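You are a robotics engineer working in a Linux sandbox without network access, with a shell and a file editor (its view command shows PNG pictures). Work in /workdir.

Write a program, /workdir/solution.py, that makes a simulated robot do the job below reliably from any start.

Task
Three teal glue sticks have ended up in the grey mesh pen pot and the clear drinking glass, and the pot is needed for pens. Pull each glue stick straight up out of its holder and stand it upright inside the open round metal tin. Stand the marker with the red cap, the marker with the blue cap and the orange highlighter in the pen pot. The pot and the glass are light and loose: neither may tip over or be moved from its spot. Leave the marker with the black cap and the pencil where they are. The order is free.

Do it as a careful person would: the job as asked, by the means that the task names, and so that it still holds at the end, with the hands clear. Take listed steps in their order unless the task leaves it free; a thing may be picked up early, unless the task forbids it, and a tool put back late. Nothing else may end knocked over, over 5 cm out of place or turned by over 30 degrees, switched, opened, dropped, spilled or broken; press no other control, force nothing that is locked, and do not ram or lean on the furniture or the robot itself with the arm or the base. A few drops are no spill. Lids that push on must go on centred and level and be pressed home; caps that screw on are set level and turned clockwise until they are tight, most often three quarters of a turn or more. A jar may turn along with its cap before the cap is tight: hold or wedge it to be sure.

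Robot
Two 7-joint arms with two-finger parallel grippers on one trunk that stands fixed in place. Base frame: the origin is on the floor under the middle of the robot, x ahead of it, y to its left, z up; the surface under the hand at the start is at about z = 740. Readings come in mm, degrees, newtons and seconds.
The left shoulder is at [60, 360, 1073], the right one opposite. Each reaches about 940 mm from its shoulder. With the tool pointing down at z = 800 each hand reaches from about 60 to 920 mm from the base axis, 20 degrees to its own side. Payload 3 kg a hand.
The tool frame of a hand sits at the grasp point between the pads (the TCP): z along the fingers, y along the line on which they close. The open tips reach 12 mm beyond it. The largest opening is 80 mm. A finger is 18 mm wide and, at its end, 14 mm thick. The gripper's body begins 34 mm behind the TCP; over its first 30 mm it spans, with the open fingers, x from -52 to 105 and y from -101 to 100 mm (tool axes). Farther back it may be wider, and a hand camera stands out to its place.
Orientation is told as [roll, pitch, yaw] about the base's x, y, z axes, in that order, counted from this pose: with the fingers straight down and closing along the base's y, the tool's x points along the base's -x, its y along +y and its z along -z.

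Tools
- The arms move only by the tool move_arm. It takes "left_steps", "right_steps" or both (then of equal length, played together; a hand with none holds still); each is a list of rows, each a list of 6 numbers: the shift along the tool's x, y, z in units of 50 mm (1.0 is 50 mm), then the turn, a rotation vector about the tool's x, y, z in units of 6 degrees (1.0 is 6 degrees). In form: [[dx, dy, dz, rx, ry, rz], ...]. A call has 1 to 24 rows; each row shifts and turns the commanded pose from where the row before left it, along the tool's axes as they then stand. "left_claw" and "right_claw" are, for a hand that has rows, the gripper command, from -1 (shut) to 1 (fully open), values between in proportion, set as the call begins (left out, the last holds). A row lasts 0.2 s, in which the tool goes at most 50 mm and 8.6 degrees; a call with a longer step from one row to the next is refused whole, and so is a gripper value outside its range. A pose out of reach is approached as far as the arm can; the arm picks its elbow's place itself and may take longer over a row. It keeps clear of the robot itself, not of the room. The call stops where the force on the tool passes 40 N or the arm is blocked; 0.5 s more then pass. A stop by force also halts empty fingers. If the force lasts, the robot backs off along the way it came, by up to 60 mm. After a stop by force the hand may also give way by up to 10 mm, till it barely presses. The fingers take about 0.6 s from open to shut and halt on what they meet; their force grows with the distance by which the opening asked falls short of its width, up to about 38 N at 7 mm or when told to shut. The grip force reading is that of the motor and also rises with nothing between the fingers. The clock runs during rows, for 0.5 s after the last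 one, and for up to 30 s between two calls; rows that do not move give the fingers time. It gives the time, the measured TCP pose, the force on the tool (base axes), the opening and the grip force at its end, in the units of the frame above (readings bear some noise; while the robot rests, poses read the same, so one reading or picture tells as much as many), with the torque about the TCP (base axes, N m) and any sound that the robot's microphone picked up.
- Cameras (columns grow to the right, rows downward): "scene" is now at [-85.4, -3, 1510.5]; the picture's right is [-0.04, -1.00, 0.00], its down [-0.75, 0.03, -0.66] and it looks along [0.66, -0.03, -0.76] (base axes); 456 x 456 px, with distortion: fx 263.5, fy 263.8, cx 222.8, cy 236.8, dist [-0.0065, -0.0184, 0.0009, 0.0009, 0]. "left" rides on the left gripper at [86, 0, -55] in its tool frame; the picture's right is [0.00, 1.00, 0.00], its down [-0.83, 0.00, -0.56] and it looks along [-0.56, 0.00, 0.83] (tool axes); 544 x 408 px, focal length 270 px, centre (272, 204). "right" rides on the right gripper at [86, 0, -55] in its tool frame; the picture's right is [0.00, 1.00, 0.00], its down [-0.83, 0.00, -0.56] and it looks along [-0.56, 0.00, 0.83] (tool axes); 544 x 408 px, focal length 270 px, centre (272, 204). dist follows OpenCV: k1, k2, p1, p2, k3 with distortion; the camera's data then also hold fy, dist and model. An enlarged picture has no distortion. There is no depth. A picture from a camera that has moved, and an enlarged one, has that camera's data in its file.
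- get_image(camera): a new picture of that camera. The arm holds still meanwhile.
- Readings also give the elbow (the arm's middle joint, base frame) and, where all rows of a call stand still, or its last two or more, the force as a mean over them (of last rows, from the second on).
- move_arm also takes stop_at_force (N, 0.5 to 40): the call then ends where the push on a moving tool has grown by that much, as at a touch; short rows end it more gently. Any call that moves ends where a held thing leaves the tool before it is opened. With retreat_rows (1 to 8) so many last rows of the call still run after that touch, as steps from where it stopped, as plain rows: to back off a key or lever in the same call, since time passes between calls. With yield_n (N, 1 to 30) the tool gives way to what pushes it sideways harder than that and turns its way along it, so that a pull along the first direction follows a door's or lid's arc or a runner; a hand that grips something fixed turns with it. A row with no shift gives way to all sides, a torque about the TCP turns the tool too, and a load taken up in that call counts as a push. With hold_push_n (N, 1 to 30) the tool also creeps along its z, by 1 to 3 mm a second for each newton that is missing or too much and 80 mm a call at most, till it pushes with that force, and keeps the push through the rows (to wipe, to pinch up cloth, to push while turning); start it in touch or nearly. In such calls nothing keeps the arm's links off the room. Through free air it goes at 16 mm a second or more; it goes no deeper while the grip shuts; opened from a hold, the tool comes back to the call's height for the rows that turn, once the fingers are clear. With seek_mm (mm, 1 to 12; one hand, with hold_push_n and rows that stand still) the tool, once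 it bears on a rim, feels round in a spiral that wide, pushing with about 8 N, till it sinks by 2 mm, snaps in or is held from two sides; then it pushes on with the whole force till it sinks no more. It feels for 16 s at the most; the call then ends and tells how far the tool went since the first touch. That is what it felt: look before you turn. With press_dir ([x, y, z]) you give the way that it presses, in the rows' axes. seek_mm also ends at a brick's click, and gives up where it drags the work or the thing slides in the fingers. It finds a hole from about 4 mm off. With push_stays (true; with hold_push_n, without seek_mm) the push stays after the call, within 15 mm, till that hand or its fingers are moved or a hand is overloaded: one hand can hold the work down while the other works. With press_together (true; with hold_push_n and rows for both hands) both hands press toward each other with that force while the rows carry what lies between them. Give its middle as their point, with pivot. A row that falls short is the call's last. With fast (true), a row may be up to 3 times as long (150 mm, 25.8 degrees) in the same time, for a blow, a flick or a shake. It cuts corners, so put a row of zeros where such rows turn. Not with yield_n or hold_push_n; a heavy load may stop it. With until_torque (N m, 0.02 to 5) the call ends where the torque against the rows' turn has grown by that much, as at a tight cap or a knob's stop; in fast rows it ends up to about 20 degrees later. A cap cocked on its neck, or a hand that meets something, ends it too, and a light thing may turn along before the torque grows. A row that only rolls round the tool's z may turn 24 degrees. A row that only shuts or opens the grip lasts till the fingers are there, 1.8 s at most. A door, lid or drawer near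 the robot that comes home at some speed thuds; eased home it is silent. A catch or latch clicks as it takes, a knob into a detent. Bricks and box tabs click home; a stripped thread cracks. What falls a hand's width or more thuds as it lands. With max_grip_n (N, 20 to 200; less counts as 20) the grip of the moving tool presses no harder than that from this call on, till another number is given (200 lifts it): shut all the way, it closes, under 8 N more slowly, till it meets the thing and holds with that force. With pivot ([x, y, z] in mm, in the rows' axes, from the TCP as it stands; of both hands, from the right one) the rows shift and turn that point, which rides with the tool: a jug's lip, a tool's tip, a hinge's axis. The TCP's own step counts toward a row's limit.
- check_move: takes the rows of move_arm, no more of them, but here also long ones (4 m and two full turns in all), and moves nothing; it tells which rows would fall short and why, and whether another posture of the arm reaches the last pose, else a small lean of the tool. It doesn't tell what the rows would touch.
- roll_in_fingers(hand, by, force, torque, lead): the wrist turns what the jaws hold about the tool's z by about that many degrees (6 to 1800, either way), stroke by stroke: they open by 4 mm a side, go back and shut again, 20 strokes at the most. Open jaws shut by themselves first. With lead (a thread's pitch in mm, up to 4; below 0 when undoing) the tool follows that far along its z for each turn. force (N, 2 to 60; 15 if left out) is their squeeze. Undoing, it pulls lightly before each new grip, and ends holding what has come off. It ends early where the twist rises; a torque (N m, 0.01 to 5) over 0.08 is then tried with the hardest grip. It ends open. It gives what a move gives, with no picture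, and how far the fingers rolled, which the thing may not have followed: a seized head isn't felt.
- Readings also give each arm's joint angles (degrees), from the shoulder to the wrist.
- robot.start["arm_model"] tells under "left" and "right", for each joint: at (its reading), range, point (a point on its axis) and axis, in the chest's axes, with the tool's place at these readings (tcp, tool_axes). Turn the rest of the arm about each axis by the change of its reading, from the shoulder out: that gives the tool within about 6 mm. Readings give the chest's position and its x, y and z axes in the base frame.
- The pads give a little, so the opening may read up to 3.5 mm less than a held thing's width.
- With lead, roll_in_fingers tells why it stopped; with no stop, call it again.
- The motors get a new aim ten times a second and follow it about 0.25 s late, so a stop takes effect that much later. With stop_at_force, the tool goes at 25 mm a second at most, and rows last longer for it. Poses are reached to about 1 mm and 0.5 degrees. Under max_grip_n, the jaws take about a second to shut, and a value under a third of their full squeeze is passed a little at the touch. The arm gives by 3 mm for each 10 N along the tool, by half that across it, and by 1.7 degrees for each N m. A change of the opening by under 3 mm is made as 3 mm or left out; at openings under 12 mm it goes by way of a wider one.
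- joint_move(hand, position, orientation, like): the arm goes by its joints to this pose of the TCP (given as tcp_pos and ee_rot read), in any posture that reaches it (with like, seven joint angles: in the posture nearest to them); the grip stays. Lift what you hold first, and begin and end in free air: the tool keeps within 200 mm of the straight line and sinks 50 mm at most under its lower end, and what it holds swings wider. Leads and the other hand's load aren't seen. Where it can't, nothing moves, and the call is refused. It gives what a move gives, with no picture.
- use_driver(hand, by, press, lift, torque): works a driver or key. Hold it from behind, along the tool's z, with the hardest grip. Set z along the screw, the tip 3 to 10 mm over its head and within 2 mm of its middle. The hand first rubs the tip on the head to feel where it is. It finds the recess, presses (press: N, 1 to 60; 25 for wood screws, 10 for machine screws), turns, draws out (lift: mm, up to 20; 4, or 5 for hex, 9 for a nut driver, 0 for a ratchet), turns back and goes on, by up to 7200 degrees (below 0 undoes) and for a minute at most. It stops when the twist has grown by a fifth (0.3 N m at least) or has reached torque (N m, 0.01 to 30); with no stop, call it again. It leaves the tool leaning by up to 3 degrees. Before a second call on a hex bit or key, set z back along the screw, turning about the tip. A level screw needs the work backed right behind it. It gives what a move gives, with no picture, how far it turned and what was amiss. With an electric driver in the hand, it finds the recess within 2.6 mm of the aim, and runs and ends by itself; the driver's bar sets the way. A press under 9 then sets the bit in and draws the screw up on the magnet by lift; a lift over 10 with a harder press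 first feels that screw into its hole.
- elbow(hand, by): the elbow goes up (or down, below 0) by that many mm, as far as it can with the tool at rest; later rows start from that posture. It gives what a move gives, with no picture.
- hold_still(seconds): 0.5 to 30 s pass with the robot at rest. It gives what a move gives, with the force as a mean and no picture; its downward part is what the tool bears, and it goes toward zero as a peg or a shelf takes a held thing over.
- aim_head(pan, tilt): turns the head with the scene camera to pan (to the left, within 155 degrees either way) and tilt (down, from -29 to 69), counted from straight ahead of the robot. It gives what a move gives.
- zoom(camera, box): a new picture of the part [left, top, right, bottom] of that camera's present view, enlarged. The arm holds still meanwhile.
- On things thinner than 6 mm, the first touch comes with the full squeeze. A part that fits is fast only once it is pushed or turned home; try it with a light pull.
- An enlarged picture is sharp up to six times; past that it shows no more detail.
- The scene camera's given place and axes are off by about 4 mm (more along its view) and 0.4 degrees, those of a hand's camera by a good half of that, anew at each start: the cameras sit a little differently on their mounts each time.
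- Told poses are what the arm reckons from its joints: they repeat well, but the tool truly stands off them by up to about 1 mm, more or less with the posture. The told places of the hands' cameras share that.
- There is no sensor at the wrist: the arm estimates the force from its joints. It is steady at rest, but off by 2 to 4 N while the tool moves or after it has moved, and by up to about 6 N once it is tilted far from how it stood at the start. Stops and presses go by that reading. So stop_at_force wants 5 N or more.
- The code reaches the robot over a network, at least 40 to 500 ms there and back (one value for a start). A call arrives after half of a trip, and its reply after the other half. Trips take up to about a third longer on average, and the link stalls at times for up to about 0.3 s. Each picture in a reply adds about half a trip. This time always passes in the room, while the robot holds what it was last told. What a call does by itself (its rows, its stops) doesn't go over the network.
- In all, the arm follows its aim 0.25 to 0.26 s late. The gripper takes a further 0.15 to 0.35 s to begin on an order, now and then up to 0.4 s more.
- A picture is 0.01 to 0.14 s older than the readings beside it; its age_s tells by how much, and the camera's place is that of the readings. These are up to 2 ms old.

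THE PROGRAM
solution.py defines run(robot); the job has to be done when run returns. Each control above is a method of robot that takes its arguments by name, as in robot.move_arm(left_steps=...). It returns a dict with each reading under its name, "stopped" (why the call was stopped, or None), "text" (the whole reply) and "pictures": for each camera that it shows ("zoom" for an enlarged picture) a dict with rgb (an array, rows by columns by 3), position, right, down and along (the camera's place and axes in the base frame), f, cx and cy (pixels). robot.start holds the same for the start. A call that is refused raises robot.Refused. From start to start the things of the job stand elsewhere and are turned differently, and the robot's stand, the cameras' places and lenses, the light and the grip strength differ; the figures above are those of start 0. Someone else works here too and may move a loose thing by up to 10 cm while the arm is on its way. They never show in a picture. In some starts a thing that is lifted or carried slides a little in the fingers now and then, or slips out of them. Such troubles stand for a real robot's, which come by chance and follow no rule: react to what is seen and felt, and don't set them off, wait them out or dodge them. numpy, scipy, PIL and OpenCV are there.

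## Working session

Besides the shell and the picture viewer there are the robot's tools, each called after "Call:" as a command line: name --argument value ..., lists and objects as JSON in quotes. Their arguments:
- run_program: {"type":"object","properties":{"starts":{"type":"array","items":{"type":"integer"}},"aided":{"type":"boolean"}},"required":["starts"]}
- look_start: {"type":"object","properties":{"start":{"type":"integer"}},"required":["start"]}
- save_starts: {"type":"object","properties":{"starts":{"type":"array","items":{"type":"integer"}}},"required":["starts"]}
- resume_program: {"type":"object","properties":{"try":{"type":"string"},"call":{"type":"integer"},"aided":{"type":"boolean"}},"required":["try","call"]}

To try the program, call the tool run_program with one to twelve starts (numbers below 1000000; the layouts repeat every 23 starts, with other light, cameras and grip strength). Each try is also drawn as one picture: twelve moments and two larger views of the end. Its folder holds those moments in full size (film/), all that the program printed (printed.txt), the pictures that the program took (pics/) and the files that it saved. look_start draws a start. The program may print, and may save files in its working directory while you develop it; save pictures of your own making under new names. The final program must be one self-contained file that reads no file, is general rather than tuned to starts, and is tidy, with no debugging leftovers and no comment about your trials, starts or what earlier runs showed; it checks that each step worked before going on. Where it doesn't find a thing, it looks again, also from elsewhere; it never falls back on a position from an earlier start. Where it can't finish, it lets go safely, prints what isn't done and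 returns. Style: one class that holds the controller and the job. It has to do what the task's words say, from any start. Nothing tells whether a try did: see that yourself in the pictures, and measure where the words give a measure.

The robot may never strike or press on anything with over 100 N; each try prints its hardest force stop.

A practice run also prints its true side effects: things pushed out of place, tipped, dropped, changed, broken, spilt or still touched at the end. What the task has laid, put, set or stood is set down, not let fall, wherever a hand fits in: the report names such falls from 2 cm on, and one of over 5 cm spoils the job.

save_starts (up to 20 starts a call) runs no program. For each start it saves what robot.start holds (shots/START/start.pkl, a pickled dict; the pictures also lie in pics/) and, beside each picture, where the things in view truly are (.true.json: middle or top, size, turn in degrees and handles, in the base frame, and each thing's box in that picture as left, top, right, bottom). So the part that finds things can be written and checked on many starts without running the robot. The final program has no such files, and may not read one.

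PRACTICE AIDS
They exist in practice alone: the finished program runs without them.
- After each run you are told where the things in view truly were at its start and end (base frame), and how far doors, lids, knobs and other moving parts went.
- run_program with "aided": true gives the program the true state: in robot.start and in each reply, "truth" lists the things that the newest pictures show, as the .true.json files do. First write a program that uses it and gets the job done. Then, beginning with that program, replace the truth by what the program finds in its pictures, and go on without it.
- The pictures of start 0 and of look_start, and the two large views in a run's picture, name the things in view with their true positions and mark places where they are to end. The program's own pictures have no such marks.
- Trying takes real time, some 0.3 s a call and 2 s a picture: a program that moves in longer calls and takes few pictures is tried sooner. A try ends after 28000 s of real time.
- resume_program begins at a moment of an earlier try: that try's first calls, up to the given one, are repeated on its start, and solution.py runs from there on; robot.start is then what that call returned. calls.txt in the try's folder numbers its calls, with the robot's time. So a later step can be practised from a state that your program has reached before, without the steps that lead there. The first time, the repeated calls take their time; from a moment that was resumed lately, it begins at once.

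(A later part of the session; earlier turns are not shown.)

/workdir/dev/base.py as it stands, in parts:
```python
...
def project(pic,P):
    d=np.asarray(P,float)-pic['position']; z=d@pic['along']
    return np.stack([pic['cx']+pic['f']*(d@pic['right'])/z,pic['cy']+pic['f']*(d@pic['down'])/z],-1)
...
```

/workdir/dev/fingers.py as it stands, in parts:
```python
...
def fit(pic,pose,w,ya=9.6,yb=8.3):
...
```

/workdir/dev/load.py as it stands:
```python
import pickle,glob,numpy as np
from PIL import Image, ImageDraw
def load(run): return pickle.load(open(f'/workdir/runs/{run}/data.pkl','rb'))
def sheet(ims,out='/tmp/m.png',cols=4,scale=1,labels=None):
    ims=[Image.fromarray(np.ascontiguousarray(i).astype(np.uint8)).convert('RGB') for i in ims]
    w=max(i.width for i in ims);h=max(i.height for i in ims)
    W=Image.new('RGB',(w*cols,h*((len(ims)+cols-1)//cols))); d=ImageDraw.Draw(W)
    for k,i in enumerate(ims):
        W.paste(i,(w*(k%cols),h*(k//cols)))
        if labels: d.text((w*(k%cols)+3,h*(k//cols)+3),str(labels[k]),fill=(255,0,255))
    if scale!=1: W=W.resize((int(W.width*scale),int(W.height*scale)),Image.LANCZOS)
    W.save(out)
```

```bash
cd /workdir/dev; cat > measure.py <<'E'
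# rectified strips along the pens and the stick, to read band limits and radii
from load import *
from base import *
from fingers import fit
import cv2
ims=[]
for s in (7,15,21):
    D=load(f'009_start{s}')
    T={h:np.mean([fit(d['pic'],d['pose'],80)[0] for d in D if d['hand']==h and d['tag'] in('start','survey')],0) for h in('left','right')}
    for d in D:
        if d['tag']!='pen': continue
        pic=dict(d['pic']); pic['position']=pic['position']+d['pose'][1]@T[d['hand']]
        t=min([t for t in d['truth'] if t['name'] in('marker pen','highlighter')],key=lambda t:np.linalg.norm(np.array(t['centre'][:2])-d['pose'][0][:2]))
        c=np.array(t['centre']); a=np.array([np.cos(np.radians(t['yaw'])),np.sin(np.radians(t['yaw'])),0])
        n=np.cross(a,c-pic['position']); n/=np.linalg.norm(n)
        S,W=np.meshgrid(np.arange(-75,75,.125),np.arange(-14,14,.125))
        uv=(project(pic,c+S[...,None]*a+W[...,None]*n)-.5).astype(np.float32)
        im=cv2.remap(pic['rgb'],uv[...,0],uv[...,1],cv2.INTER_CUBIC)
        for k in range(-70,71,10): cv2.line(im,((k+75)*8,0),((k+75)*8,14),(0,0,0),1)
        for w in(-9,9): im[(w+14)*8,::6]=(0,255,0)
        ims.append(im)
sheet(ims[:6],cols=1)
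E
python3 measure.py
```

```text
(no output)
```

View /tmp/m.png

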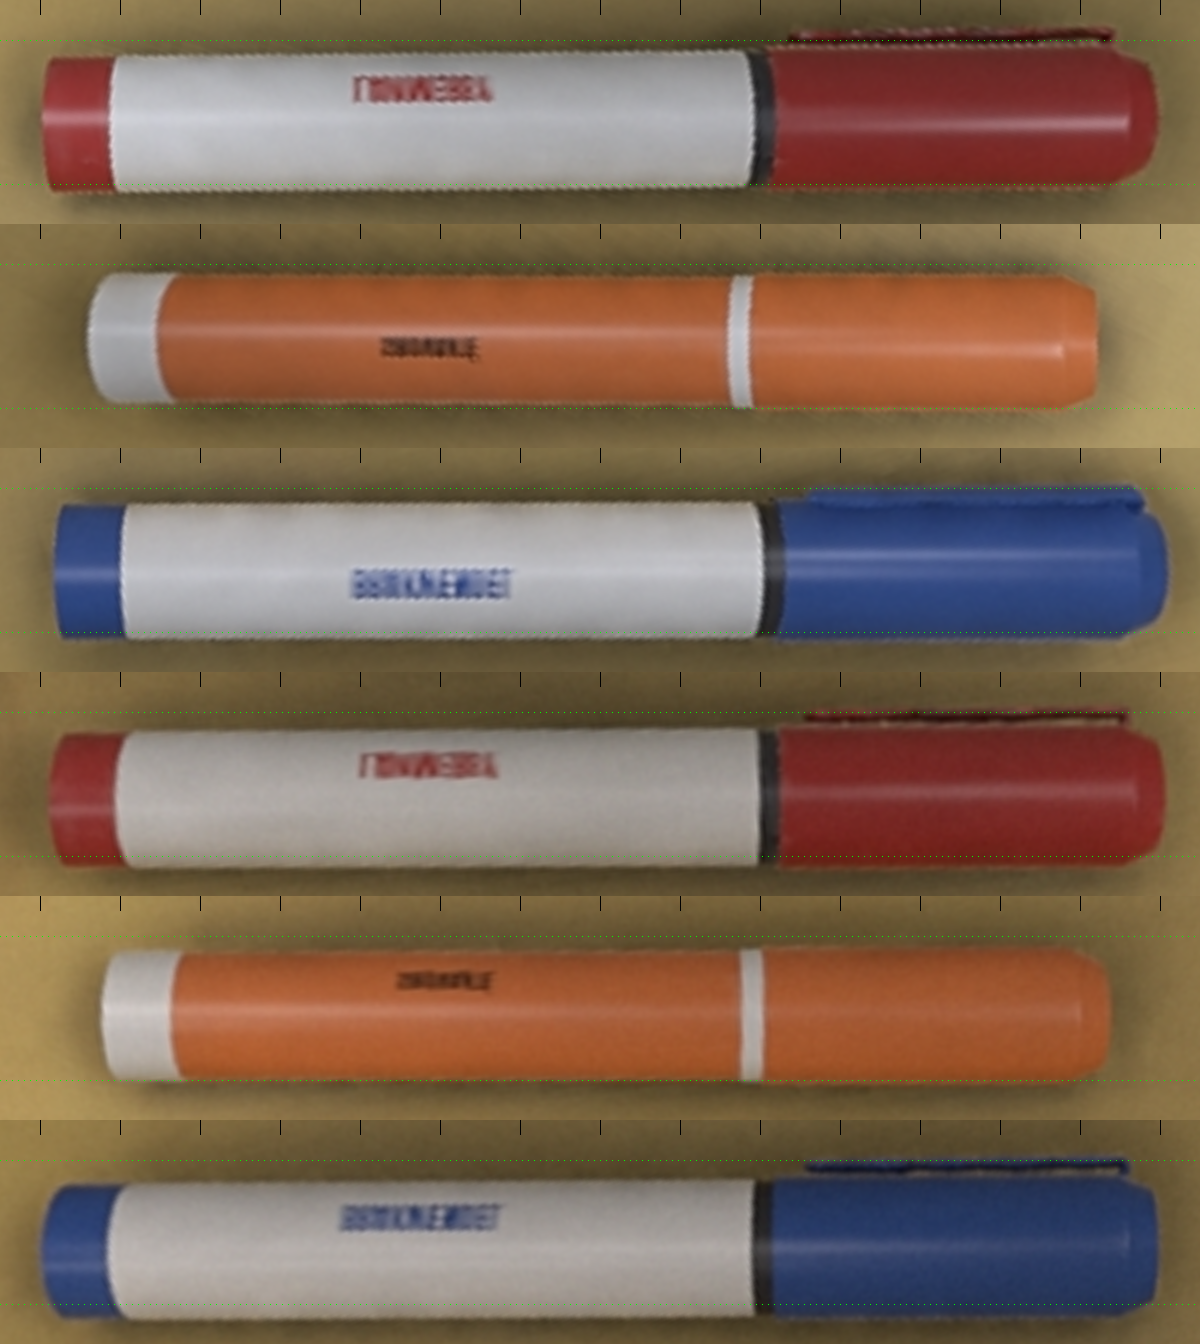

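```bash
cd /workdir/dev; cat > measure2.py <<'E'
from load import *
from base import *
from fingers import fit
import cv2
ims=[]
for s in (7,15,21):
    D=load(f'009_start{s}')
    T={h:np.mean([fit(d['pic'],d['pose'],80)[0] for d in D if d['hand']==h and d['tag'] in('start','survey')],0) for h in('left','right')}
    for tag,name in (('glass','tumbler'),('pot','pen pot'),('tin','cable tin')):
        d=[d for d in D if d['tag']==tag and d['hand']=='right'][0 if s==15 else -1]
        pic=dict(d['pic']); pic['position']=pic['position']+d['pose'][1]@T[d['hand']]
        c=np.array([t for t in d['truth'] if t['name']==name][0]['centre'])
        im=pic['rgb'].copy(); im=(255*(im/255.)**.6).astype(np.uint8)
        a=np.linspace(0,2*np.pi,50)
        def ring(c,r,z,col):
            for u,v in project(pic,np.c_[c[0]+r*np.cos(a),c[1]+r*np.sin(a),a*0+z]):
                if 0<u<543 and 0<v<407: im[int(v):int(v)+2,int(u):int(u)+2]=col
        if tag=='glass':
            ring(c,40,832,(255,0,0)); ring(c,12.4,849,(255,0,255)); ring(c,12.4,849-38,(255,255,0)); ring(c,34,740,(255,0,0))
        if tag=='pot':
            ring(c,40,838,(255,0,0)); ring(c,40,740,(255,0,0)); ring(c+[15,0,0],12.4,841,(255,0,255));ring(c-[15,0,0],12.4,841,(255,0,255))
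        if tag=='tin':
            ring(c,80,810,(255,0,0)); ring(c,80,740,(255,0,0))
        ims.append(im)
sheet(ims,cols=3)
E
python3 measure2.py
```

```text
(no output)
```

View /tmp/m.png

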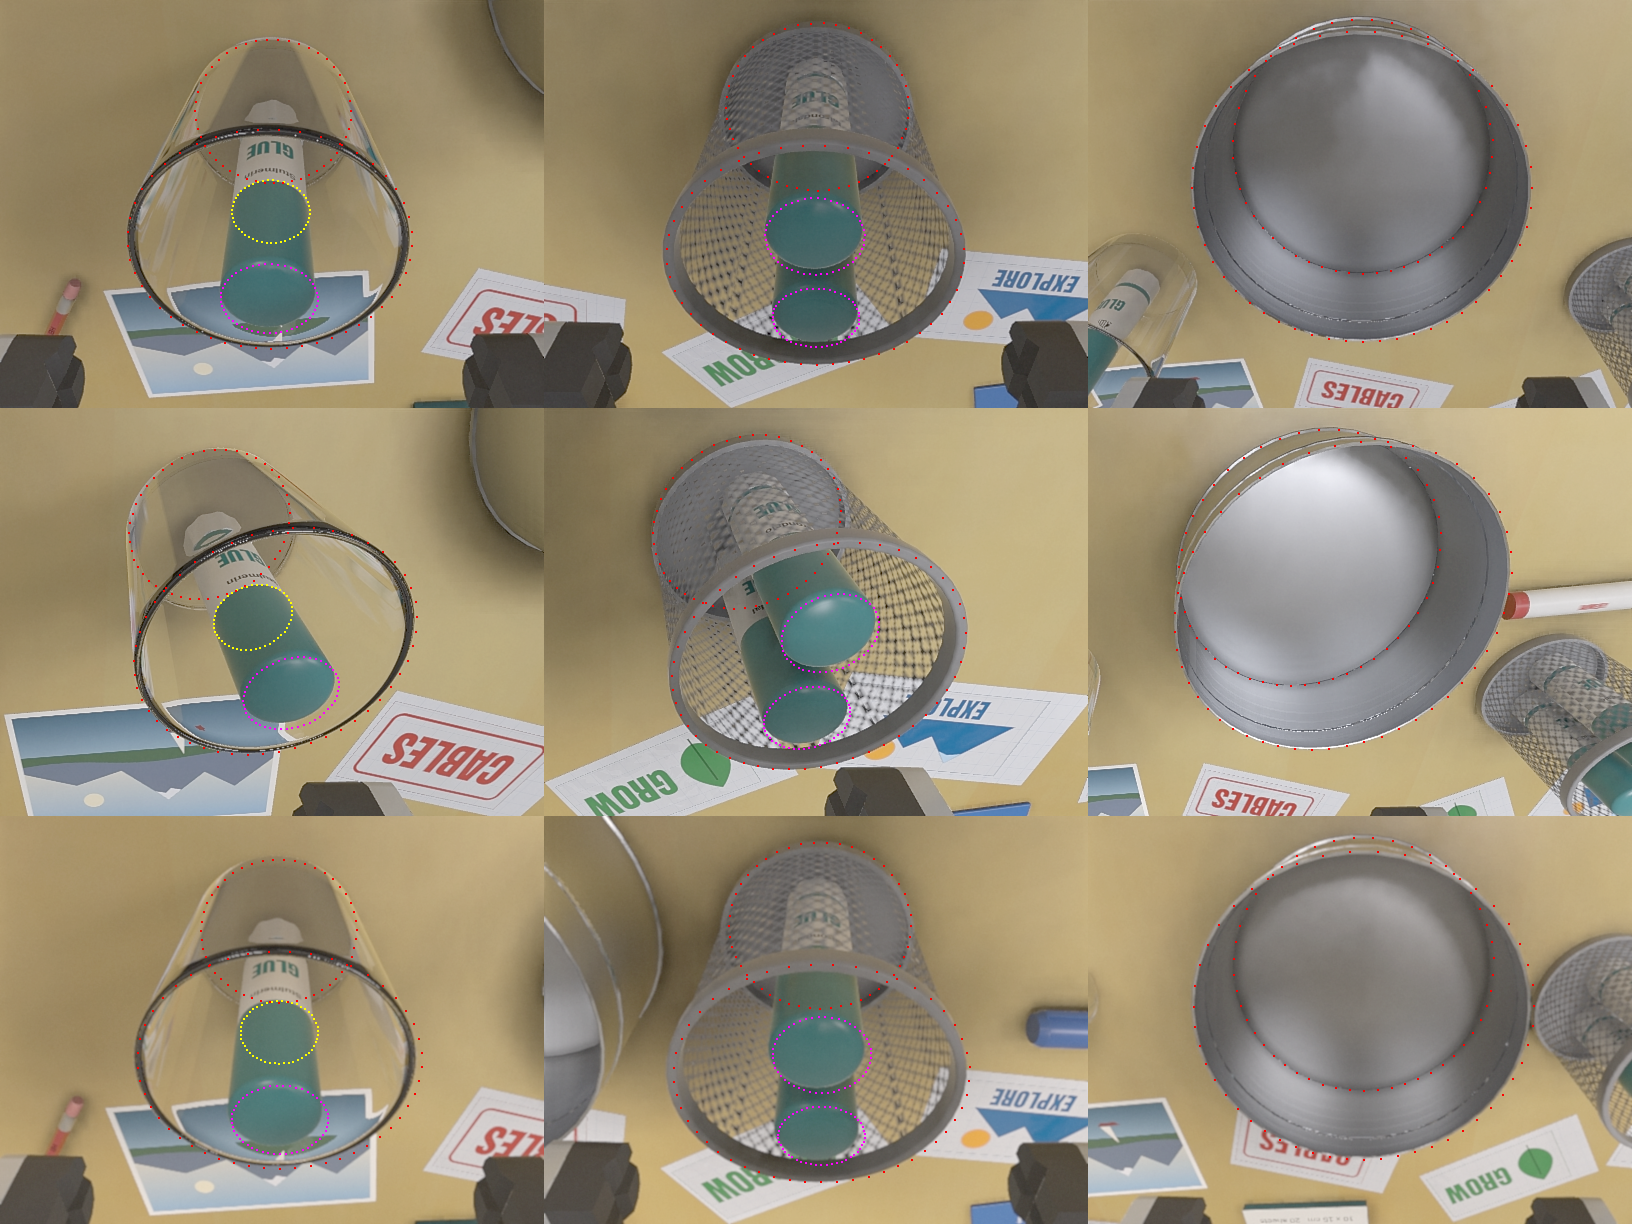

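```bash
cd /workdir; cat > dev/main.py <<'E'
"""Stand the glue sticks in the tin and the three pens in the pen pot.

Lengths are in mm and angles in degrees. Glue sticks and pens are "rods": banded
cylinders whose outlines are fitted to the pictures of the hand cameras. The pot,
the glass and the tin are "holders". A hand's pose is (position, yaw, pitch); its
fingers always close along a level line.
"""
from itertools import product
from types import SimpleNamespace as Record

import cv2
import numpy as np
from scipy.spatial.transform import Rotation

UP = np.array([0.0, 0.0, 1.0])
DESK = 740.0
DESK_RGB = np.array([184.0, 160.0, 102.0])      # the desk top in neutral light
WORK_AREA = np.array([[380, -620], [1080, 680]])  # the part of the desk that is mapped
CELL = 2                                        # mm per cell of that map
CLUTTER_TOP = DESK + 200                        # dark, bulky things are taken to be this tall

SIDE = {"left": 1, "right": -1}
SHOULDER = np.array([60.0, 360.0, 1073.0])      # the left one; the right one is mirrored
WRIST_TURN = (-205, 116)                        # left hand's yaw against its arm's bearing
CAMERA_PLACE = np.array([86.0, 0.0, -55.0])     # tool frame
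CAMERA_AXES = np.array([[0, -0.827, -0.5625], [1, 0, 0], [0, -0.5625, 0.827]])
PICTURE = np.array([544, 408])
PAD = np.array([0.0, 0.0, 3.0])                 # middle of the finger pads, tool frame
TOUCH = 6.0                                     # N

HOLDERS = {
    "pot": Record(bore=36.0, radius=40.0, height=98.0, floor=4.0),
    "tin": Record(bore=76.0, radius=80.0, height=70.0, floor=4.0),
    "glass": Record(bore=35.5, radius=39.5, height=92.0, floor=12.0),
}
# A band is (from, to, radius, coloured or white), counted from the tail to the cap's end.
MARKER = dict(length=135.0, radius=8.7, tip=6.5, grip=19.0, count=1, home="pot",
              bands=[(0, 8, 8.4, True), (8, 87.5, 8.4, False), (90, 135, 8.7, True)])
RODS = {
    "glue stick": Record(colour="teal", length=97.0, radius=12.3, tip=11.0, grip=13.0, count=3,
                         home="tin", bands=[(0, 59, 12.0, False), (59, 97, 12.3, True)]),
    "red marker": Record(colour="red", **MARKER),
    "blue marker": Record(colour="blue", **MARKER),
    "highlighter": Record(colour="orange", length=122.0, radius=8.3, tip=6.2, grip=10.0, count=1,
                          home="pot", bands=[(0, 8.5, 8.0, False), (8.5, 78.3, 8.0, True),
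                                             (81, 122, 8.3, True)]),
}
# Where the first, second and third rod should stand, ahead of and beside a holder's middle.
SLOTS = {"pot": [(21, -8), (0, 21), (-21, -8)], "tin": [(33, 0), (-17, 29), (-17, -29)]}


def unit(vectors):
    return vectors / np.maximum(np.linalg.norm(vectors, axis=-1, keepdims=True), 1e-9)


def ramp(values, low, high):
    return np.clip((values - low) / (high - low), 0, 1)


def heading(degrees):
    """Level unit vectors at these bearings."""
    angle = np.radians(degrees)
    return np.stack([np.cos(angle), np.sin(angle), 0 * angle], -1)


def bearing(vector):
    return np.degrees(np.arctan2(vector[1], vector[0]))


def tool_axes(yaw, pitch, roll=0.0):
    """The tool's axes as columns, in the base frame."""
    return Rotation.from_euler("xyz", [roll, pitch, yaw], degrees=True).as_matrix() * [-1, 1, -1]


def corner_distance(a, b):
    """Signed distance from a shape, given the distances beyond two of its square faces."""
    return np.hypot(np.maximum(a, 0), np.maximum(b, 0)) + np.minimum(np.maximum(a, b), 0)


def cylinder_points(start, end, radius):
    """Points on the two end circles of a cylinder."""
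    axis = unit(end - start)
    u = unit(np.cross(axis, np.eye(3)[np.argmin(abs(axis))]))
    ring = radius * heading(np.arange(0, 360, 20.0)) @ np.array([u, np.cross(axis, u), axis])
    return np.concatenate([start + ring, end + ring])


def finger_points(opening):
    """Points on the two fingers' surfaces in the tool frame, as [finger, point, xyz]."""
    sections = [(12, 6.5, 0, 14.1), (9, 8.75, 0, 14.1), (5, 8.75, 0, 14.1), (0, 8.75, 0, 14.1),
                (-6, 8.75, 0, 14.1), (-10, 9.3, 9, 16.8), (-14, 9.6, 11, 19.4),
                (-19, 10, 12, 22.5), (-24, 10.5, 11, 25), (-30, 10.5, 11, 25)]
    finger = np.array([(x, opening / 2 + y, z) for z, half, inner, outer in sections
                       for x in (-half, 0, half) for y in np.linspace(inner, outer, 4)])
    return np.array([finger, finger * [1, -1, 1]])


def hand_spheres():
    """Rows of (x, y, z, radius) that enclose the hand behind the fingers, with a margin."""
    body = [(x, y, z, 18) for x in (-11, 11) for y in range(-90, 91, 15) for z in (-47, -67, -87)]
    box = [(-38, y, z, 20) for y in (-5, 5) for z in (-58, -70)]
    camera = [(90, 0, -65, 27), (60, 0, -82, 15), (35, 0, -95, 15)]
    flange = [(0, 0, z, 55) for z in (-130, -170, -210, -250)]
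    lugs = [(0, y, -125, 33) for y in (-75, 75)]
    return np.array(body + box + camera + flange + lugs, float)


class DeskJob:
    """The controller, the things as last seen, and the job."""

    def __init__(self, robot):
        self.robot = robot
        self.state = robot.start
        self.random = np.random.default_rng(0)
        self.aim = {}        # hand -> commanded pose
        self.cameras = {}    # hand -> colour gains and error of its place
        self.holders = {}    # name -> holder, once found
        self.rods = []       # the rods that rest somewhere
        self.held = None     # the rod in a hand, in that tool's frame
        self.desk = None     # map of the desk: distances from its edge and from clutter
        self.outlines = {}
        for hand in SIDE:
            self.adopt_pose(hand)

    # ------------------------------------------------------------------ motion

    def measured(self, hand):
        roll, pitch, yaw = self.state[hand + "_ee_rot"]
        return np.array(self.state[hand + "_tcp_pos"], float), tool_axes(yaw, pitch, roll)

    def opening(self, hand):
        return self.state[hand + "_grip_width"]

    def adopt_pose(self, hand):
        """Take the measured pose as the commanded one, keeping count of whole turns."""
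        position, axes = self.measured(hand)
        _, pitch, yaw = self.state[hand + "_ee_rot"]
        near = SIDE[hand] * (self.state[hand + "_joint angles"][6]
                             + self.state[hand + "_joint angles"][4]) * -1
        near = self.aim[hand].yaw if hand in self.aim else 0 * near
        yaw += 360 * round((near - yaw) / 360)
        self.aim[hand] = Record(position=position, axes=axes, yaw=yaw, pitch=pitch)

    def plan_rows(self, hand, goals, step, turn):
        """Rows from the commanded pose through the goals, each with the pose it leads to."""
        last, plan = self.aim[hand], []
        for position, yaw, pitch in goals:
            start = np.array([*last.position, last.yaw, last.pitch])
            change = np.array([*position, yaw, pitch]) - start
            count = max(np.linalg.norm(change[:3]) / step, np.linalg.norm(change[3:]) / turn, 1)
            for part in np.linspace(0, 1, int(np.ceil(count)) + 1)[1:]:
                pose = start + part * change
                aim = Record(position=pose[:3], axes=tool_axes(*pose[3:]), yaw=pose[3], pitch=pose[4])
                shift = (aim.position - last.position) @ last.axes
                twist = Rotation.from_matrix(last.axes.T @ aim.axes).as_rotvec(degrees=True)
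                plan.append(([*(shift / 50).tolist(), *(twist / 6).tolist()], aim))
                last = aim
        return plan

    def command(self, hand, rows, **options):
        """Run rows; notices when the held rod is gone."""
        self.state = self.robot.move_arm(**{hand + "_steps": rows}, **options)
        held = self.held
        if held and held.hand == hand and self.opening(hand) < held.kind.radius:
            self.held = None
            self.adopt_pose(hand)
            raise RuntimeError(f"the {held.name} left the fingers")

    def move(self, hand, goals, speed=None, guard=None):
        """Go through the goals. With a guard (N), returns False where a touch ends the move."""
        step, turn = (24, 6) if self.held else (44, 7.5)
        plan = self.plan_rows(hand, goals, speed * 0.2 if speed else step, turn)
        plan.append(([0.0] * 6, plan[-1][1]))
        options = {"stop_at_force": guard} if guard else {}
        for first in range(0, len(plan), 24):
            rows, aims = zip(*plan[first:first + 24])
            self.command(hand, list(rows), **options)
            position, axes = self.measured(hand)
            stopped = self.state["stopped"]
            if stopped or np.linalg.norm(position - aims[-1].position) > 5 \
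                    or np.linalg.norm(axes - aims[-1].axes) > 0.06:
                self.aim[hand] = min((self.aim[hand], *aims), key=lambda aim: np.linalg.norm(
                    aim.position - position) + 100 * np.linalg.norm(aim.axes - axes))
                self.adopt_pose(hand)
                if stopped and guard:
                    return False
                raise RuntimeError(f"the {hand} hand fell short: {stopped or 'out of reach'}")
            self.aim[hand] = aims[-1]
        return True

    def shift(self, hand, position, **options):
        """Go straight to a position without turning."""
        aim = self.aim[hand]
        return self.move(hand, [(position, aim.yaw, aim.pitch)], **options)

    def settle(self, hand):
        """Work off what is left between the commanded and the measured position."""
        aim = self.aim[hand]
        for _ in range(3):
            error = aim.position - self.measured(hand)[0]
            if np.linalg.norm(error[:2]) < 0.55 and abs(error[2]) < 0.9:
                break
            self.command(hand, [[*(0.8 * error @ aim.axes / 50).tolist(), 0, 0, 0], [0] * 6])

    def set_opening(self, hand, width):
        """Small changes go by way of a wider opening, as the gripper would skip them."""
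        change = abs(width - self.opening(hand))
        for aim in [] if change < 0.7 else [width] if change > 4 else [width + 9, width]:
            self.command(hand, [[0] * 6], **{hand + "_claw": min(aim / 40 - 1, 1.0)})

    def cruise_height(self):
        """TCP height at which the hand and what it holds pass over all things."""
        tops = [DESK + 110] + [max(end[2] for end in self.ends(rod)) for rod in self.rods]
        if not self.held:
            return max(tops) + 85
        return max(tops) + 20 + max(np.linalg.norm(end) for end in self.ends(self.held))

    def route(self, hand, position, yaw, pitch):
        """Goals that lead to a pose from above; wide turns are made with the fingers down."""
        aim = self.aim[hand]
        if np.linalg.norm((position - aim.position)[:2]) < 12 \
                and np.hypot(yaw - aim.yaw, pitch - aim.pitch) < 8:
            return [(position, yaw, pitch)]
        start, end = aim.position.copy(), np.array(position, float)
        start[2], end[2] = max(start[2], self.cruise_height()), max(end[2], self.cruise_height())
        goals = [(start, aim.yaw, aim.pitch)] if start[2] > aim.position[2] + 1 else []
        if abs(yaw - aim.yaw) > 50:
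            goals += [(start + part * (end - start), aim.yaw + part * (yaw - aim.yaw), 0.0)
                      for part in (0.2, 0.8)]
        goals.append((end, yaw, pitch))
        return goals + ([(position, yaw, pitch)] if end[2] > position[2] + 1 else [])

    def travel(self, hand, position, yaw=0.0, pitch=0.0):
        self.move(hand, self.route(hand, np.array(position, float), yaw, pitch))

    def rise(self, hand):
        """Go straight up to the cruise height."""
        x, y, z = self.aim[hand].position
        if z < self.cruise_height() - 1:
            self.shift(hand, np.array([x, y, self.cruise_height()]), speed=80 if self.held else 120)

    def park(self, hand):
        position, aim = np.array([480, 390 * SIDE[hand], 1080.0]), self.aim[hand]
        if np.linalg.norm(aim.position - position) > 10 or abs(aim.yaw) > 5:
            self.travel(hand, position)

    def make_room_for(self, hand):
        self.park("left" if hand == "right" else "right")

    def reaches(self, hand, goals):
        rows = [row for row, _ in self.plan_rows(hand, goals, 200, 45)]
        try:
            return "fall short" not in self.robot.check_move(**{hand + "_steps": rows})["text"]
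        except self.robot.Refused:
            return False

    # ---------------------------------------------------------------- pictures

    @staticmethod
    def project(view, points):
        """Pixel columns and rows of points in the base frame."""
        local = (points - view.position) @ view.axes
        scale = view.f / np.maximum(local[..., 2], 1.0)
        return view.cx - 0.5 + scale * local[..., 0], view.cy - 0.5 + scale * local[..., 1]

    def sample(self, view, image, points):
        """The image's values at a two-dimensional array of points; zero outside the picture."""
        u, v = self.project(view, points)
        return cv2.remap(image, u.astype(np.float32), v.astype(np.float32), cv2.INTER_LINEAR)

    @staticmethod
    def camera_of(picture, error=(0, 0, 0)):
        axes = np.column_stack([picture["right"], picture["down"], picture["along"]])
        return Record(position=picture["position"] + axes @ CAMERA_AXES.T @ error, axes=axes,
                      f=picture["f"], cx=picture["cx"], cy=picture["cy"])

    def climb(self, score, start, spread, rounds=12, size=120):
        """Search for the best score around a start by drawing ever closer samples."""
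        best, middle = np.array(start, float), np.array(start, float)
        scale = np.diag(np.array(spread, float))
        for _ in range(rounds):
            trials = middle + self.random.standard_normal((size, len(scale))) @ scale
            trials[0] = best
            scores = score(trials)
            elite = trials[np.argsort(-scores)[:size // 8]]
            best, middle = elite[0], elite.mean(0)
            scale = np.vstack([1.1 * (elite - middle) / np.sqrt(len(elite)),
                               0.35 * np.diag(np.linalg.norm(scale, axis=0))])
        return best, scores.max()

    def place_error(self, picture, pose):
        """How far a hand camera sits off its told place, from where it sees the open fingers.

        The black pads meet the grey fingers along two edges that show before any background.
        """
        grey = cv2.GaussianBlur(picture["rgb"].astype(np.float32).mean(2), (0, 0), 0.7)
        along = np.linspace(0, 1, 12)[:, None]
        edges = np.concatenate([[8.75, 49.6, -4] + along * [0, 0, 11],
                                [-6.5, 48.3, -5.5] + along * [13.5, 0, 0]])
        edges = np.concatenate([edges, edges * [1, -1, 1]])
        outward = np.sign(edges[:, 1:2]) * [0, 1, 0]
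        view, (position, axes) = self.camera_of(picture), pose

        def contrast(errors, width):
            dark, light = (self.sample(view, grey, position + (points - errors[:, None]) @ axes.T)
                           for points in (edges - width * outward, edges + width * outward))
            return np.maximum(light - dark, -20).mean(1)

        grid = np.array(list(product(np.arange(-9.0, 9.5), repeat=3)))
        start = grid[np.argmax(contrast(grid, 1.0))]
        return self.climb(lambda errors: contrast(errors, 0.4), start, [0.7] * 3)[0]

    def calibrate(self, hand, shots):
        """Learn a camera's place from the fingers, and its colour cast from the desk top."""
        pixels = np.concatenate([picture["rgb"][:270].reshape(-1, 3) for picture, _ in shots]) + 4.0
        yellow = np.log(pixels[:, 1] / pixels[:, 2])
        bright = pixels[:, 1] > 0.7 * np.percentile(pixels[:, 1], 80)
        desk = pixels[bright & (abs(yellow - np.median(yellow[bright])) < 0.12)]
        self.cameras[hand] = Record(gain=(DESK_RGB / np.median(desk, 0)).astype(np.float32),
                                    error=np.median([self.place_error(*shot) for shot in shots], 0))

    def make_view(self, hand, picture, pose, opening):
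        """Turn a picture into maps of how strongly each pixel shows each colour."""
        camera = self.cameras[hand]
        view = self.camera_of(picture, camera.error)
        blur = 0.6 if view.f < 400 else 1.1
        rgb = (cv2.GaussianBlur(picture["rgb"].astype(np.float32), (0, 0), blur) + 4) * camera.gain
        red, blue = np.log(rgb[..., 0] / rgb[..., 1]), np.log(rgb[..., 2] / rgb[..., 1])
        view.light = np.log(rgb[..., 1] / np.float32(DESK_RGB[1]))
        view.grey = ramp(np.hypot(red, blue), 0.42, 0.08)
        view.maps = {
            "teal": ramp(-red, 0.1, 0.4) * ramp(blue, 0.3, 0.17) * ramp(blue, -0.42, -0.2),
            "blue": ramp(blue, 0.08, 0.34) * ramp(blue + 0.6 * red, -0.1, 0.05),
            "red": ramp(red, 0.25, 0.65) * ramp(blue + 0.25 * red, -0.25, -0.05),
            "orange": ramp(red, 0.24, 0.45) * ramp(-blue, 0.15, 0.3),
            "white": view.grey * ramp(view.light, -1.5, -0.7),
            "desk": ramp(np.hypot(red - 0.14, blue + 0.45), 0.22, 0.12) * ramp(view.light, -1.3, -1),
        }
        view.seen = np.ones_like(red)
        position, axes = pose
        hidden = [position + finger @ axes.T for finger in finger_points(opening)]
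        view.hand = hand
        for points in hidden:
            self.hide(view, points)
        return view

    def hide(self, view, points):
        """Leave out the part of a view that a convex body covers."""
        hull = cv2.convexHull(np.column_stack(self.project(view, points)).astype(np.int32))
        cv2.fillConvexPoly(view.seen, hull, 0.0)

    def snap(self, hand, points=None):
        """A view from a hand's camera, enlarged round the points if any are given."""
        position, axes = pose = self.measured(hand)
        if points is None:
            picture = self.robot.get_image(camera=hand)["pictures"][hand]
        else:
            wide = self.robot.start["pictures"][hand]
            camera = Record(position=position + axes @ CAMERA_PLACE, axes=axes @ CAMERA_AXES,
                            f=wide["f"], cx=wide["cx"], cy=wide["cy"])
            pixels = np.column_stack(self.project(camera, points))
            low = np.clip(pixels.min(0) - 12, 0, PICTURE - 90)
            high = np.clip(pixels.max(0) + 12, low + 90, PICTURE)
            box = [int(value) for value in (*low, *high)]
            picture = self.robot.zoom(camera=hand, box=box)["pictures"]["zoom"]
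        return self.make_view(hand, picture, pose, self.opening(hand))

    # ----------------------------------------------------------------- holders

    def holder_score(self, name, views, centres, width):
        """How well the views show this holder's edges at each of the centres."""
        shape = HOLDERS[name]
        top, radius, inset = DESK + shape.height, shape.radius, min(width, 1.5)
        # Angle from the far side, then radius and height of a point on it and of one beside it.
        if name == "pot":
            pairs = [(a, radius - inset, top, radius + width, top) for a in range(-105, 106, 7)]
            pairs += [(a, 39 - width, DESK, 39 + width, DESK) for a in range(120, 241, 12)]
        elif name == "tin":
            pairs = [(a, 79.5 - width, top, 79.5 + width, top) for a in range(0, 360, 9)]
        else:
            pairs = [(a, 38.3, top - 0.7, 38.3 + side * (1.2 + width), top - 0.7)
                     for a in range(0, 360, 12) for side in (-1, 1)]
        angle, *rings = np.array(pairs, float).T
        total = weight = 0
        for view in views:
            away = centres[:, :2] - view.position[:2]
            spokes = heading(np.degrees(np.arctan2(away[:, 1:], away[:, :1])) + angle)
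            image = np.dstack([view.grey, view.light, view.seen])
            on, off = (self.sample(view, image, centres[:, None] + spokes * r[:, None] + z[:, None] * UP)
                       for r, z in (rings[:2], rings[2:]))
            darker = (off[..., 1] - on[..., 1]) / 0.6
            if name == "glass":
                contrast = np.clip(darker, -1, 1)
            else:
                contrast = np.maximum(on[..., 0] - off[..., 0],
                                      np.clip(darker, -1, 1) * on[..., 0] * off[..., 0])
            seen = on[..., 2] * off[..., 2]
            total, weight = total + (contrast * seen).sum(1), weight + seen.sum(1)
        return total / np.maximum(weight, len(pairs) * min(len(views), 1.5))

    def fit_holder(self, name, views, low, high):
        """The best place for a holder within a rectangle, and its score."""
        grid = np.array([(x, y, 0.0) for x in np.arange(low[0], high[0], 4.0)
                         for y in np.arange(low[1], high[1], 4.0)])
        for other in self.holders.values():
            if other.name != name:
                gap = np.linalg.norm(grid[:, :2] - other.centre, axis=1) - other.radius
                grid = grid[gap > HOLDERS[name].radius - 12]
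        if not len(grid):
            return None, 0.0
        scores = np.concatenate([self.holder_score(name, views, part, 3.5)
                                 for part in np.array_split(grid, len(grid) // 4000 + 1)])
        widths = (1.5, 3.0) if views[0].f < 300 else (0.6, 1.5)

        def score(centres):
            return np.mean([self.holder_score(name, views, centres, w) for w in widths], 0)

        fits = [self.climb(score, start, [2.5, 2.5, 0], 8, 48)
                for start in grid[np.argsort(-scores)[:3]]]
        centre, quality = max(fits, key=lambda fit: fit[1])
        return centre[:2], quality

    def set_holder(self, name, centre):
        """Note a holder's place; what stands in it moves along."""
        if name in self.holders:
            for rod in self.contents(name):
                rod.tail[:2] += centre - self.holders[name].centre
        self.holders[name] = Record(name=name, centre=centre, **vars(HOLDERS[name]))

    def refit_holder(self, name, views):
        """Measure a holder again near its noted place. Returns how far it lay off."""
        old = self.holders[name].centre
        centre, quality = self.fit_holder(name, views, old - 14, old + 16)
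        if quality < (0.2 if name == "glass" else 0.3):
            self.desk = None
            raise RuntimeError(f"the {name} is not where it was")
        self.set_holder(name, centre)
        return np.linalg.norm(centre - old)

    def holder_points(self, name):
        holder = self.holders[name]
        foot = np.append(holder.centre, DESK)
        top = max([DESK + 110] + [end[2] for rod in self.contents(name) for end in self.ends(rod)])
        return cylinder_points(foot, np.append(holder.centre, top), holder.radius + 4)

    # -------------------------------------------------------------------- rods

    @staticmethod
    def ends(rod):
        return rod.tail, rod.tail + rod.kind.length * rod.axis

    def foot(self, rod):
        return min(self.ends(rod), key=lambda end: end[2])

    def holder_of(self, rod):
        """Name of the holder in which a rod rests, or None."""
        for name, holder in self.holders.items():
            if np.linalg.norm(self.foot(rod)[:2] - holder.centre) < holder.radius:
                return name
        return None

    def contents(self, name):
        return [rod for rod in self.rods if self.holder_of(rod) == name]

    def missing(self, name):
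        held = [self.held] if self.held else []
        return RODS[name].count - sum(rod.name == name for rod in self.rods + held)

    def outline(self, name, width):
        """Pairs of points just inside and outside the edges of a rod's bands.

        Rows: length and radius of the inner point, the same of the outer one, angle round
        the axis from the side facing the camera, the end that the pair lies on (or 0),
        and its weights for the rod's colour and for white.
        """
        if (name, width) not in self.outlines:
            kind, rows = RODS[name], []
            for start, stop, radius, coloured in kind.bands:
                weights, inset = (1, 0) if coloured else (0, 0.6), min(width, (stop - start) / 2)
                count = int(np.ceil((stop - start) / (7 if coloured else 11)))
                for s, angle in product(np.linspace(start, stop - 3, 2 * count + 1)[1::2], (-90, 90)):
                    rows.append((s, radius - width, s, radius + width, angle, 0, *weights))
                for s, way in ((start, -1), (stop, 1)):
                    if s in (0, kind.length):
                        r = kind.tip if way > 0 else radius
                        rows += [(s - way * inset, r - width, s + way * width, r + width, angle, way,
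                                  *weights) for angle in (-60, -30, 0, 30, 60)]
                    elif coloured:
                        rows += [(s - way * inset, radius, s + way * inset, radius, angle, 0, *weights)
                                 for angle in (-45, 0, 45)]
            self.outlines[name, width] = np.array(rows, np.float32)
        return self.outlines[name, width]

    def rod_score(self, name, views, tails, axes, widths):
        """How well the views show a rod in each of these poses: 1 is a perfect outline."""
        kind = RODS[name]
        rows = np.concatenate([self.outline(name, width) for width in widths])
        angle, end, weights = np.radians(rows[:, 4]), rows[:, 5], rows[:, 6:]
        total = weight = 0
        for view in views:
            to_camera = view.position - tails
            along = (to_camera * axes).sum(1, keepdims=True)
            facing = unit(to_camera - along * axes)
            beyond = end * (along - (end > 0) * kind.length) > 0   # then the far arc is the edge
            spokes = (np.where(beyond, -1, 1) * np.cos(angle))[..., None] * facing[:, None] \
                + np.sin(angle)[:, None] * np.cross(axes, facing)[:, None]
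            image = np.dstack([view.maps[kind.colour], view.maps["white"], view.seen])
            inner, outer = (self.sample(view, image, tails[:, None] + s[:, None] * axes[:, None]
                                        + r[:, None] * spokes)
                            for s, r in (rows[:, :2].T, rows[:, 2:4].T))
            seen = inner[..., 2] * outer[..., 2]
            total = total + (((inner - outer)[..., :2] * weights).sum(2) * seen).sum(1)
            weight = weight + seen @ weights.sum(1)
        return total / np.maximum(weight, weights.sum() * min(len(views), 1.3))

    def rest(self, name, poses):
        """Tails and axes of rods that rest on the desk or on a holder's floor.

        A pose is the x and y of the middle of the cap, and a vector along the axis.
        """
        kind, axes = RODS[name], unit(poses[:, 2:])
        tails = np.column_stack([poses[:, :2], np.zeros(len(poses))]) - np.mean(kind.bands[-1][:2]) * axes
        feet = tails + kind.length * axes * (axes[:, 2:] < 0)
        floor = np.full(len(poses), DESK)
        for holder in self.holders.values():
            floor[np.linalg.norm(feet[:, :2] - holder.centre, axis=1) < holder.radius] += holder.floor
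        tails[:, 2] = floor + kind.radius * np.linalg.norm(axes[:, :2], axis=1) \
            - kind.length * np.minimum(axes[:, 2], 0)
        return tails, axes

    def rest_score(self, name, views, poses, widths, others):
        """rod_score of resting poses, less a penalty for passing through walls or other rods."""
        kind = RODS[name]
        tails, axes = self.rest(name, poses)
        line = tails[:, None] + np.linspace(0.1, 0.9, 7)[:, None] * kind.length * axes[:, None]
        overlap = kind.radius - 4 - self.clearance(line, others).min(1)
        return self.rod_score(name, views, tails, axes, widths) - 0.04 * np.maximum(overlap, 0)

    def fit_rod(self, name, views, pose, spread, others):
        """Refine a resting pose; a rod that is nearly level or upright is taken as exactly so."""
        widths = (1.5, 4.0) if views[0].f < 300 else (0.6, 1.5, 4.0)

        def score(poses):
            return self.rest_score(name, views, poses, widths, others)

        pose, quality = self.climb(score, pose, spread)
        axis = unit(pose[2:])
        if abs(axis[2]) > np.cos(np.radians(4)):
            pose, quality = self.climb(score, [*pose[:2], 0, 0, np.sign(axis[2])], [1, 1, 0, 0, 0], 7, 48)
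        elif abs(axis[2]) < 0.1:
            pose, quality = self.climb(score, [*pose[:2], *axis[:2], 0], [1.5, 1.5, 0.02, 0.02, 0], 8, 64)
        tails, axes = self.rest(name, pose[None])
        return Record(name=name, kind=RODS[name], tail=tails[0], axis=axes[0], quality=quality)

    def guess_poses(self, name, views):
        """Poses, lying, upright and leaning, that put a coloured band on a patch of that colour."""
        kind, count, guesses = RODS[name], 150, []
        middles = np.array([(start + stop) / 2 for start, stop, _, coloured in kind.bands if coloured])
        for view in views:
            mask = (view.maps[kind.colour] * view.seen > 0.45).astype(np.uint8)
            _, labels, stats, centres = cv2.connectedComponentsWithStats(mask)
            pixel_area = (np.linalg.norm(view.position[2] - DESK) / view.f) ** 2
            for label in np.argsort(-stats[1:, 4])[:12] + 1:
                if stats[label, 4] * pixel_area < 20:
                    break
                pixels = self.random.choice(np.argwhere(labels == label)[:, ::-1], count).astype(float)
                pixels[::2] = centres[label]
                rays = np.column_stack([(pixels + 0.5 - [view.cx, view.cy]) / view.f,
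                                        np.ones(count)]) @ view.axes.T
                lean = np.radians(self.random.choice([90, 90, 90, 90, 0, 0, 0, 12, 22, 32], count))
                axes = heading(self.random.uniform(0, 360, count)) * np.sin(lean)[:, None]
                axes[:, 2] = np.round(np.cos(lean), 6) * self.random.choice([-1, 1], count)
                s = self.random.choice(middles, count)
                z = DESK + 3 + kind.radius * np.sin(lean) + s * axes[:, 2] \
                    - kind.length * np.minimum(axes[:, 2], 0)
                points = view.position + rays * ((z - view.position[2]) / rays[:, 2])[:, None]
                caps = points + (middles[-1] - s)[:, None] * axes
                guesses.append(np.column_stack([caps[:, :2], axes])[rays[:, 2] < -0.1])
        return np.concatenate(guesses) if guesses else np.zeros((0, 5))

    def find_rod(self, name, views, place):
        """The best new rod of this kind in a holder, or on the bare desk if place is None."""
        poses = self.guess_poses(name, views)
        tails, axes = self.rest(name, poses)
        feet = (tails + RODS[name].length * axes * (axes[:, 2:] < 0))[:, :2]
        if place:
            holder = self.holders[place]
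            poses = poses[np.linalg.norm(feet - holder.centre, axis=1) < holder.radius]
        else:
            poses = poses[self.map_value("edge", feet) > -15]
        if not len(poses):
            return None

        def score(trials):
            return self.rest_score(name, views, trials, (4.0,), self.rods)

        order = np.argsort(-np.concatenate([score(part) for part in
                                            np.array_split(poses, len(poses) // 2000 + 1)]))
        poses, fits = poses[order], []
        while len(poses) and len(fits) < 8:
            fits.append(self.climb(score, poses[0], [5, 5, 0.1, 0.1, 0.04], 6, 80))
            poses = poses[np.linalg.norm((poses - poses[0]) * [1, 1, 40, 40, 40], axis=1) > 16]
        fits.sort(key=lambda fit: -fit[1])
        rods = [self.fit_rod(name, views, pose, [2, 2, 0.04, 0.04, 0.04], self.rods)
                for pose, _ in fits[:3]]
        return max((rod for rod in rods if self.holder_of(rod) == place),
                   key=lambda rod: rod.quality, default=None)

    def find_rods(self, views, place):
        """Note anew which rods are in a holder, or on the bare desk if place is None."""
        self.rods = [rod for rod in self.rods if self.holder_of(rod) != place]
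        for name in RODS:
            while self.missing(name):
                rod = self.find_rod(name, views, place)
                if rod is None or rod.quality < (0.22 if place else 0.42):
                    break
                self.rods.append(rod)

    # --------------------------------------------------------- map of the desk

    def map_desk(self, views):
        """Map the distance from the desk's edge, and from dark, bulky things on the desk."""
        xs, ys = (np.arange(low, high, CELL) for low, high in WORK_AREA.T)
        points = np.dstack([*np.meshgrid(xs, ys, indexing="ij"), np.full((len(xs), len(ys)), DESK)])
        layers = [self.sample(view, np.dstack([view.maps["desk"], view.light, view.seen]), points)
                  for view in views]
        bare = sum((layer[..., 0] * layer[..., 2] > 0.6) for layer in layers) > 0
        bare = cv2.morphologyEx(bare.astype(np.uint8), cv2.MORPH_OPEN, np.ones((7, 7)))
        _, labels, stats, _ = cv2.connectedComponentsWithStats(bare)
        top = np.zeros_like(bare)
        hull = cv2.convexHull(cv2.findNonZero((labels == 1 + np.argmax(stats[1:, 4])).astype(np.uint8)))
        cv2.fillConvexPoly(top, hull, 1)
        lit = sum((layer[..., 2] > 0.99) & (layer[..., 1] > -1.1) for layer in layers) > 0
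        clutter = cv2.morphologyEx((top & ~lit).astype(np.uint8), cv2.MORPH_OPEN, np.ones((13, 13)))

        def distance(mask):
            return CELL * cv2.distanceTransform(np.pad(mask, 1), cv2.DIST_L2, 5)[1:-1, 1:-1]

        self.desk = {"edge": distance(top) - distance(1 - top),
                     "clutter": CELL * cv2.distanceTransform(1 - clutter, cv2.DIST_L2, 5)}

    def map_value(self, layer, points):
        cells = ((points[..., :2] - WORK_AREA[0]) / CELL).astype(int)
        cells = np.clip(cells, 0, np.array(self.desk[layer].shape) - 1)
        return self.desk[layer][cells[..., 0], cells[..., 1]]

    def clearance(self, points, rods):
        """Distance of points from the holders' walls, the given rods and the clutter."""
        z = points[..., 2]
        gap = corner_distance(self.map_value("clutter", points) - 8, z - CLUTTER_TOP)
        for holder in self.holders.values():
            radial = np.linalg.norm(points[..., :2] - holder.centre, axis=-1)
            wall = np.maximum(holder.bore - radial, radial - holder.radius)
            gap = np.minimum(gap, corner_distance(wall, z - DESK - holder.height))
        for rod in rods:
            offset = points - np.mean(self.ends(rod), 0)
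            along = offset @ rod.axis
            radial = np.linalg.norm(offset - along[..., None] * rod.axis, axis=-1)
            gap = np.minimum(gap, corner_distance(radial - rod.kind.radius,
                                                  abs(along) - rod.kind.length / 2))
        return gap
E
cat > dev/test_see.py <<'E'
import sys,time
from load import *
from base import rot_of
import importlib, main as M
from types import SimpleNamespace as NS
def mkjob(s):
    st=pickle.load(open(f'/workdir/shots/{s%23}/start.pkl','rb'))
    return M.DeskJob(NS(start=st))
def terr(rod,truth):
    mid=rod.tail+rod.kind.length/2*rod.axis
    nm={'glue stick':'glue stick','highlighter':'highlighter'}.get(rod.name,'marker pen')
    t=min([t for t in truth if t['name']==nm],key=lambda t:np.linalg.norm(np.array(t['centre'])-mid),default=None)
    if t is None: return '?'
    if nm=='glue stick': return f"top{np.round((rod.tail+97*rod.axis)[:2]-t['centre'][:2],1)} lean {np.degrees(np.arccos(rod.axis[2])):.0f}"
    return f"{np.round(mid-t['centre'],1)[:2]} {(M.bearing(rod.axis)-t['yaw']+180)%360-180:.1f} z{rod.axis[2]:.2f}"
if __name__=='__main__':
  ims=[]
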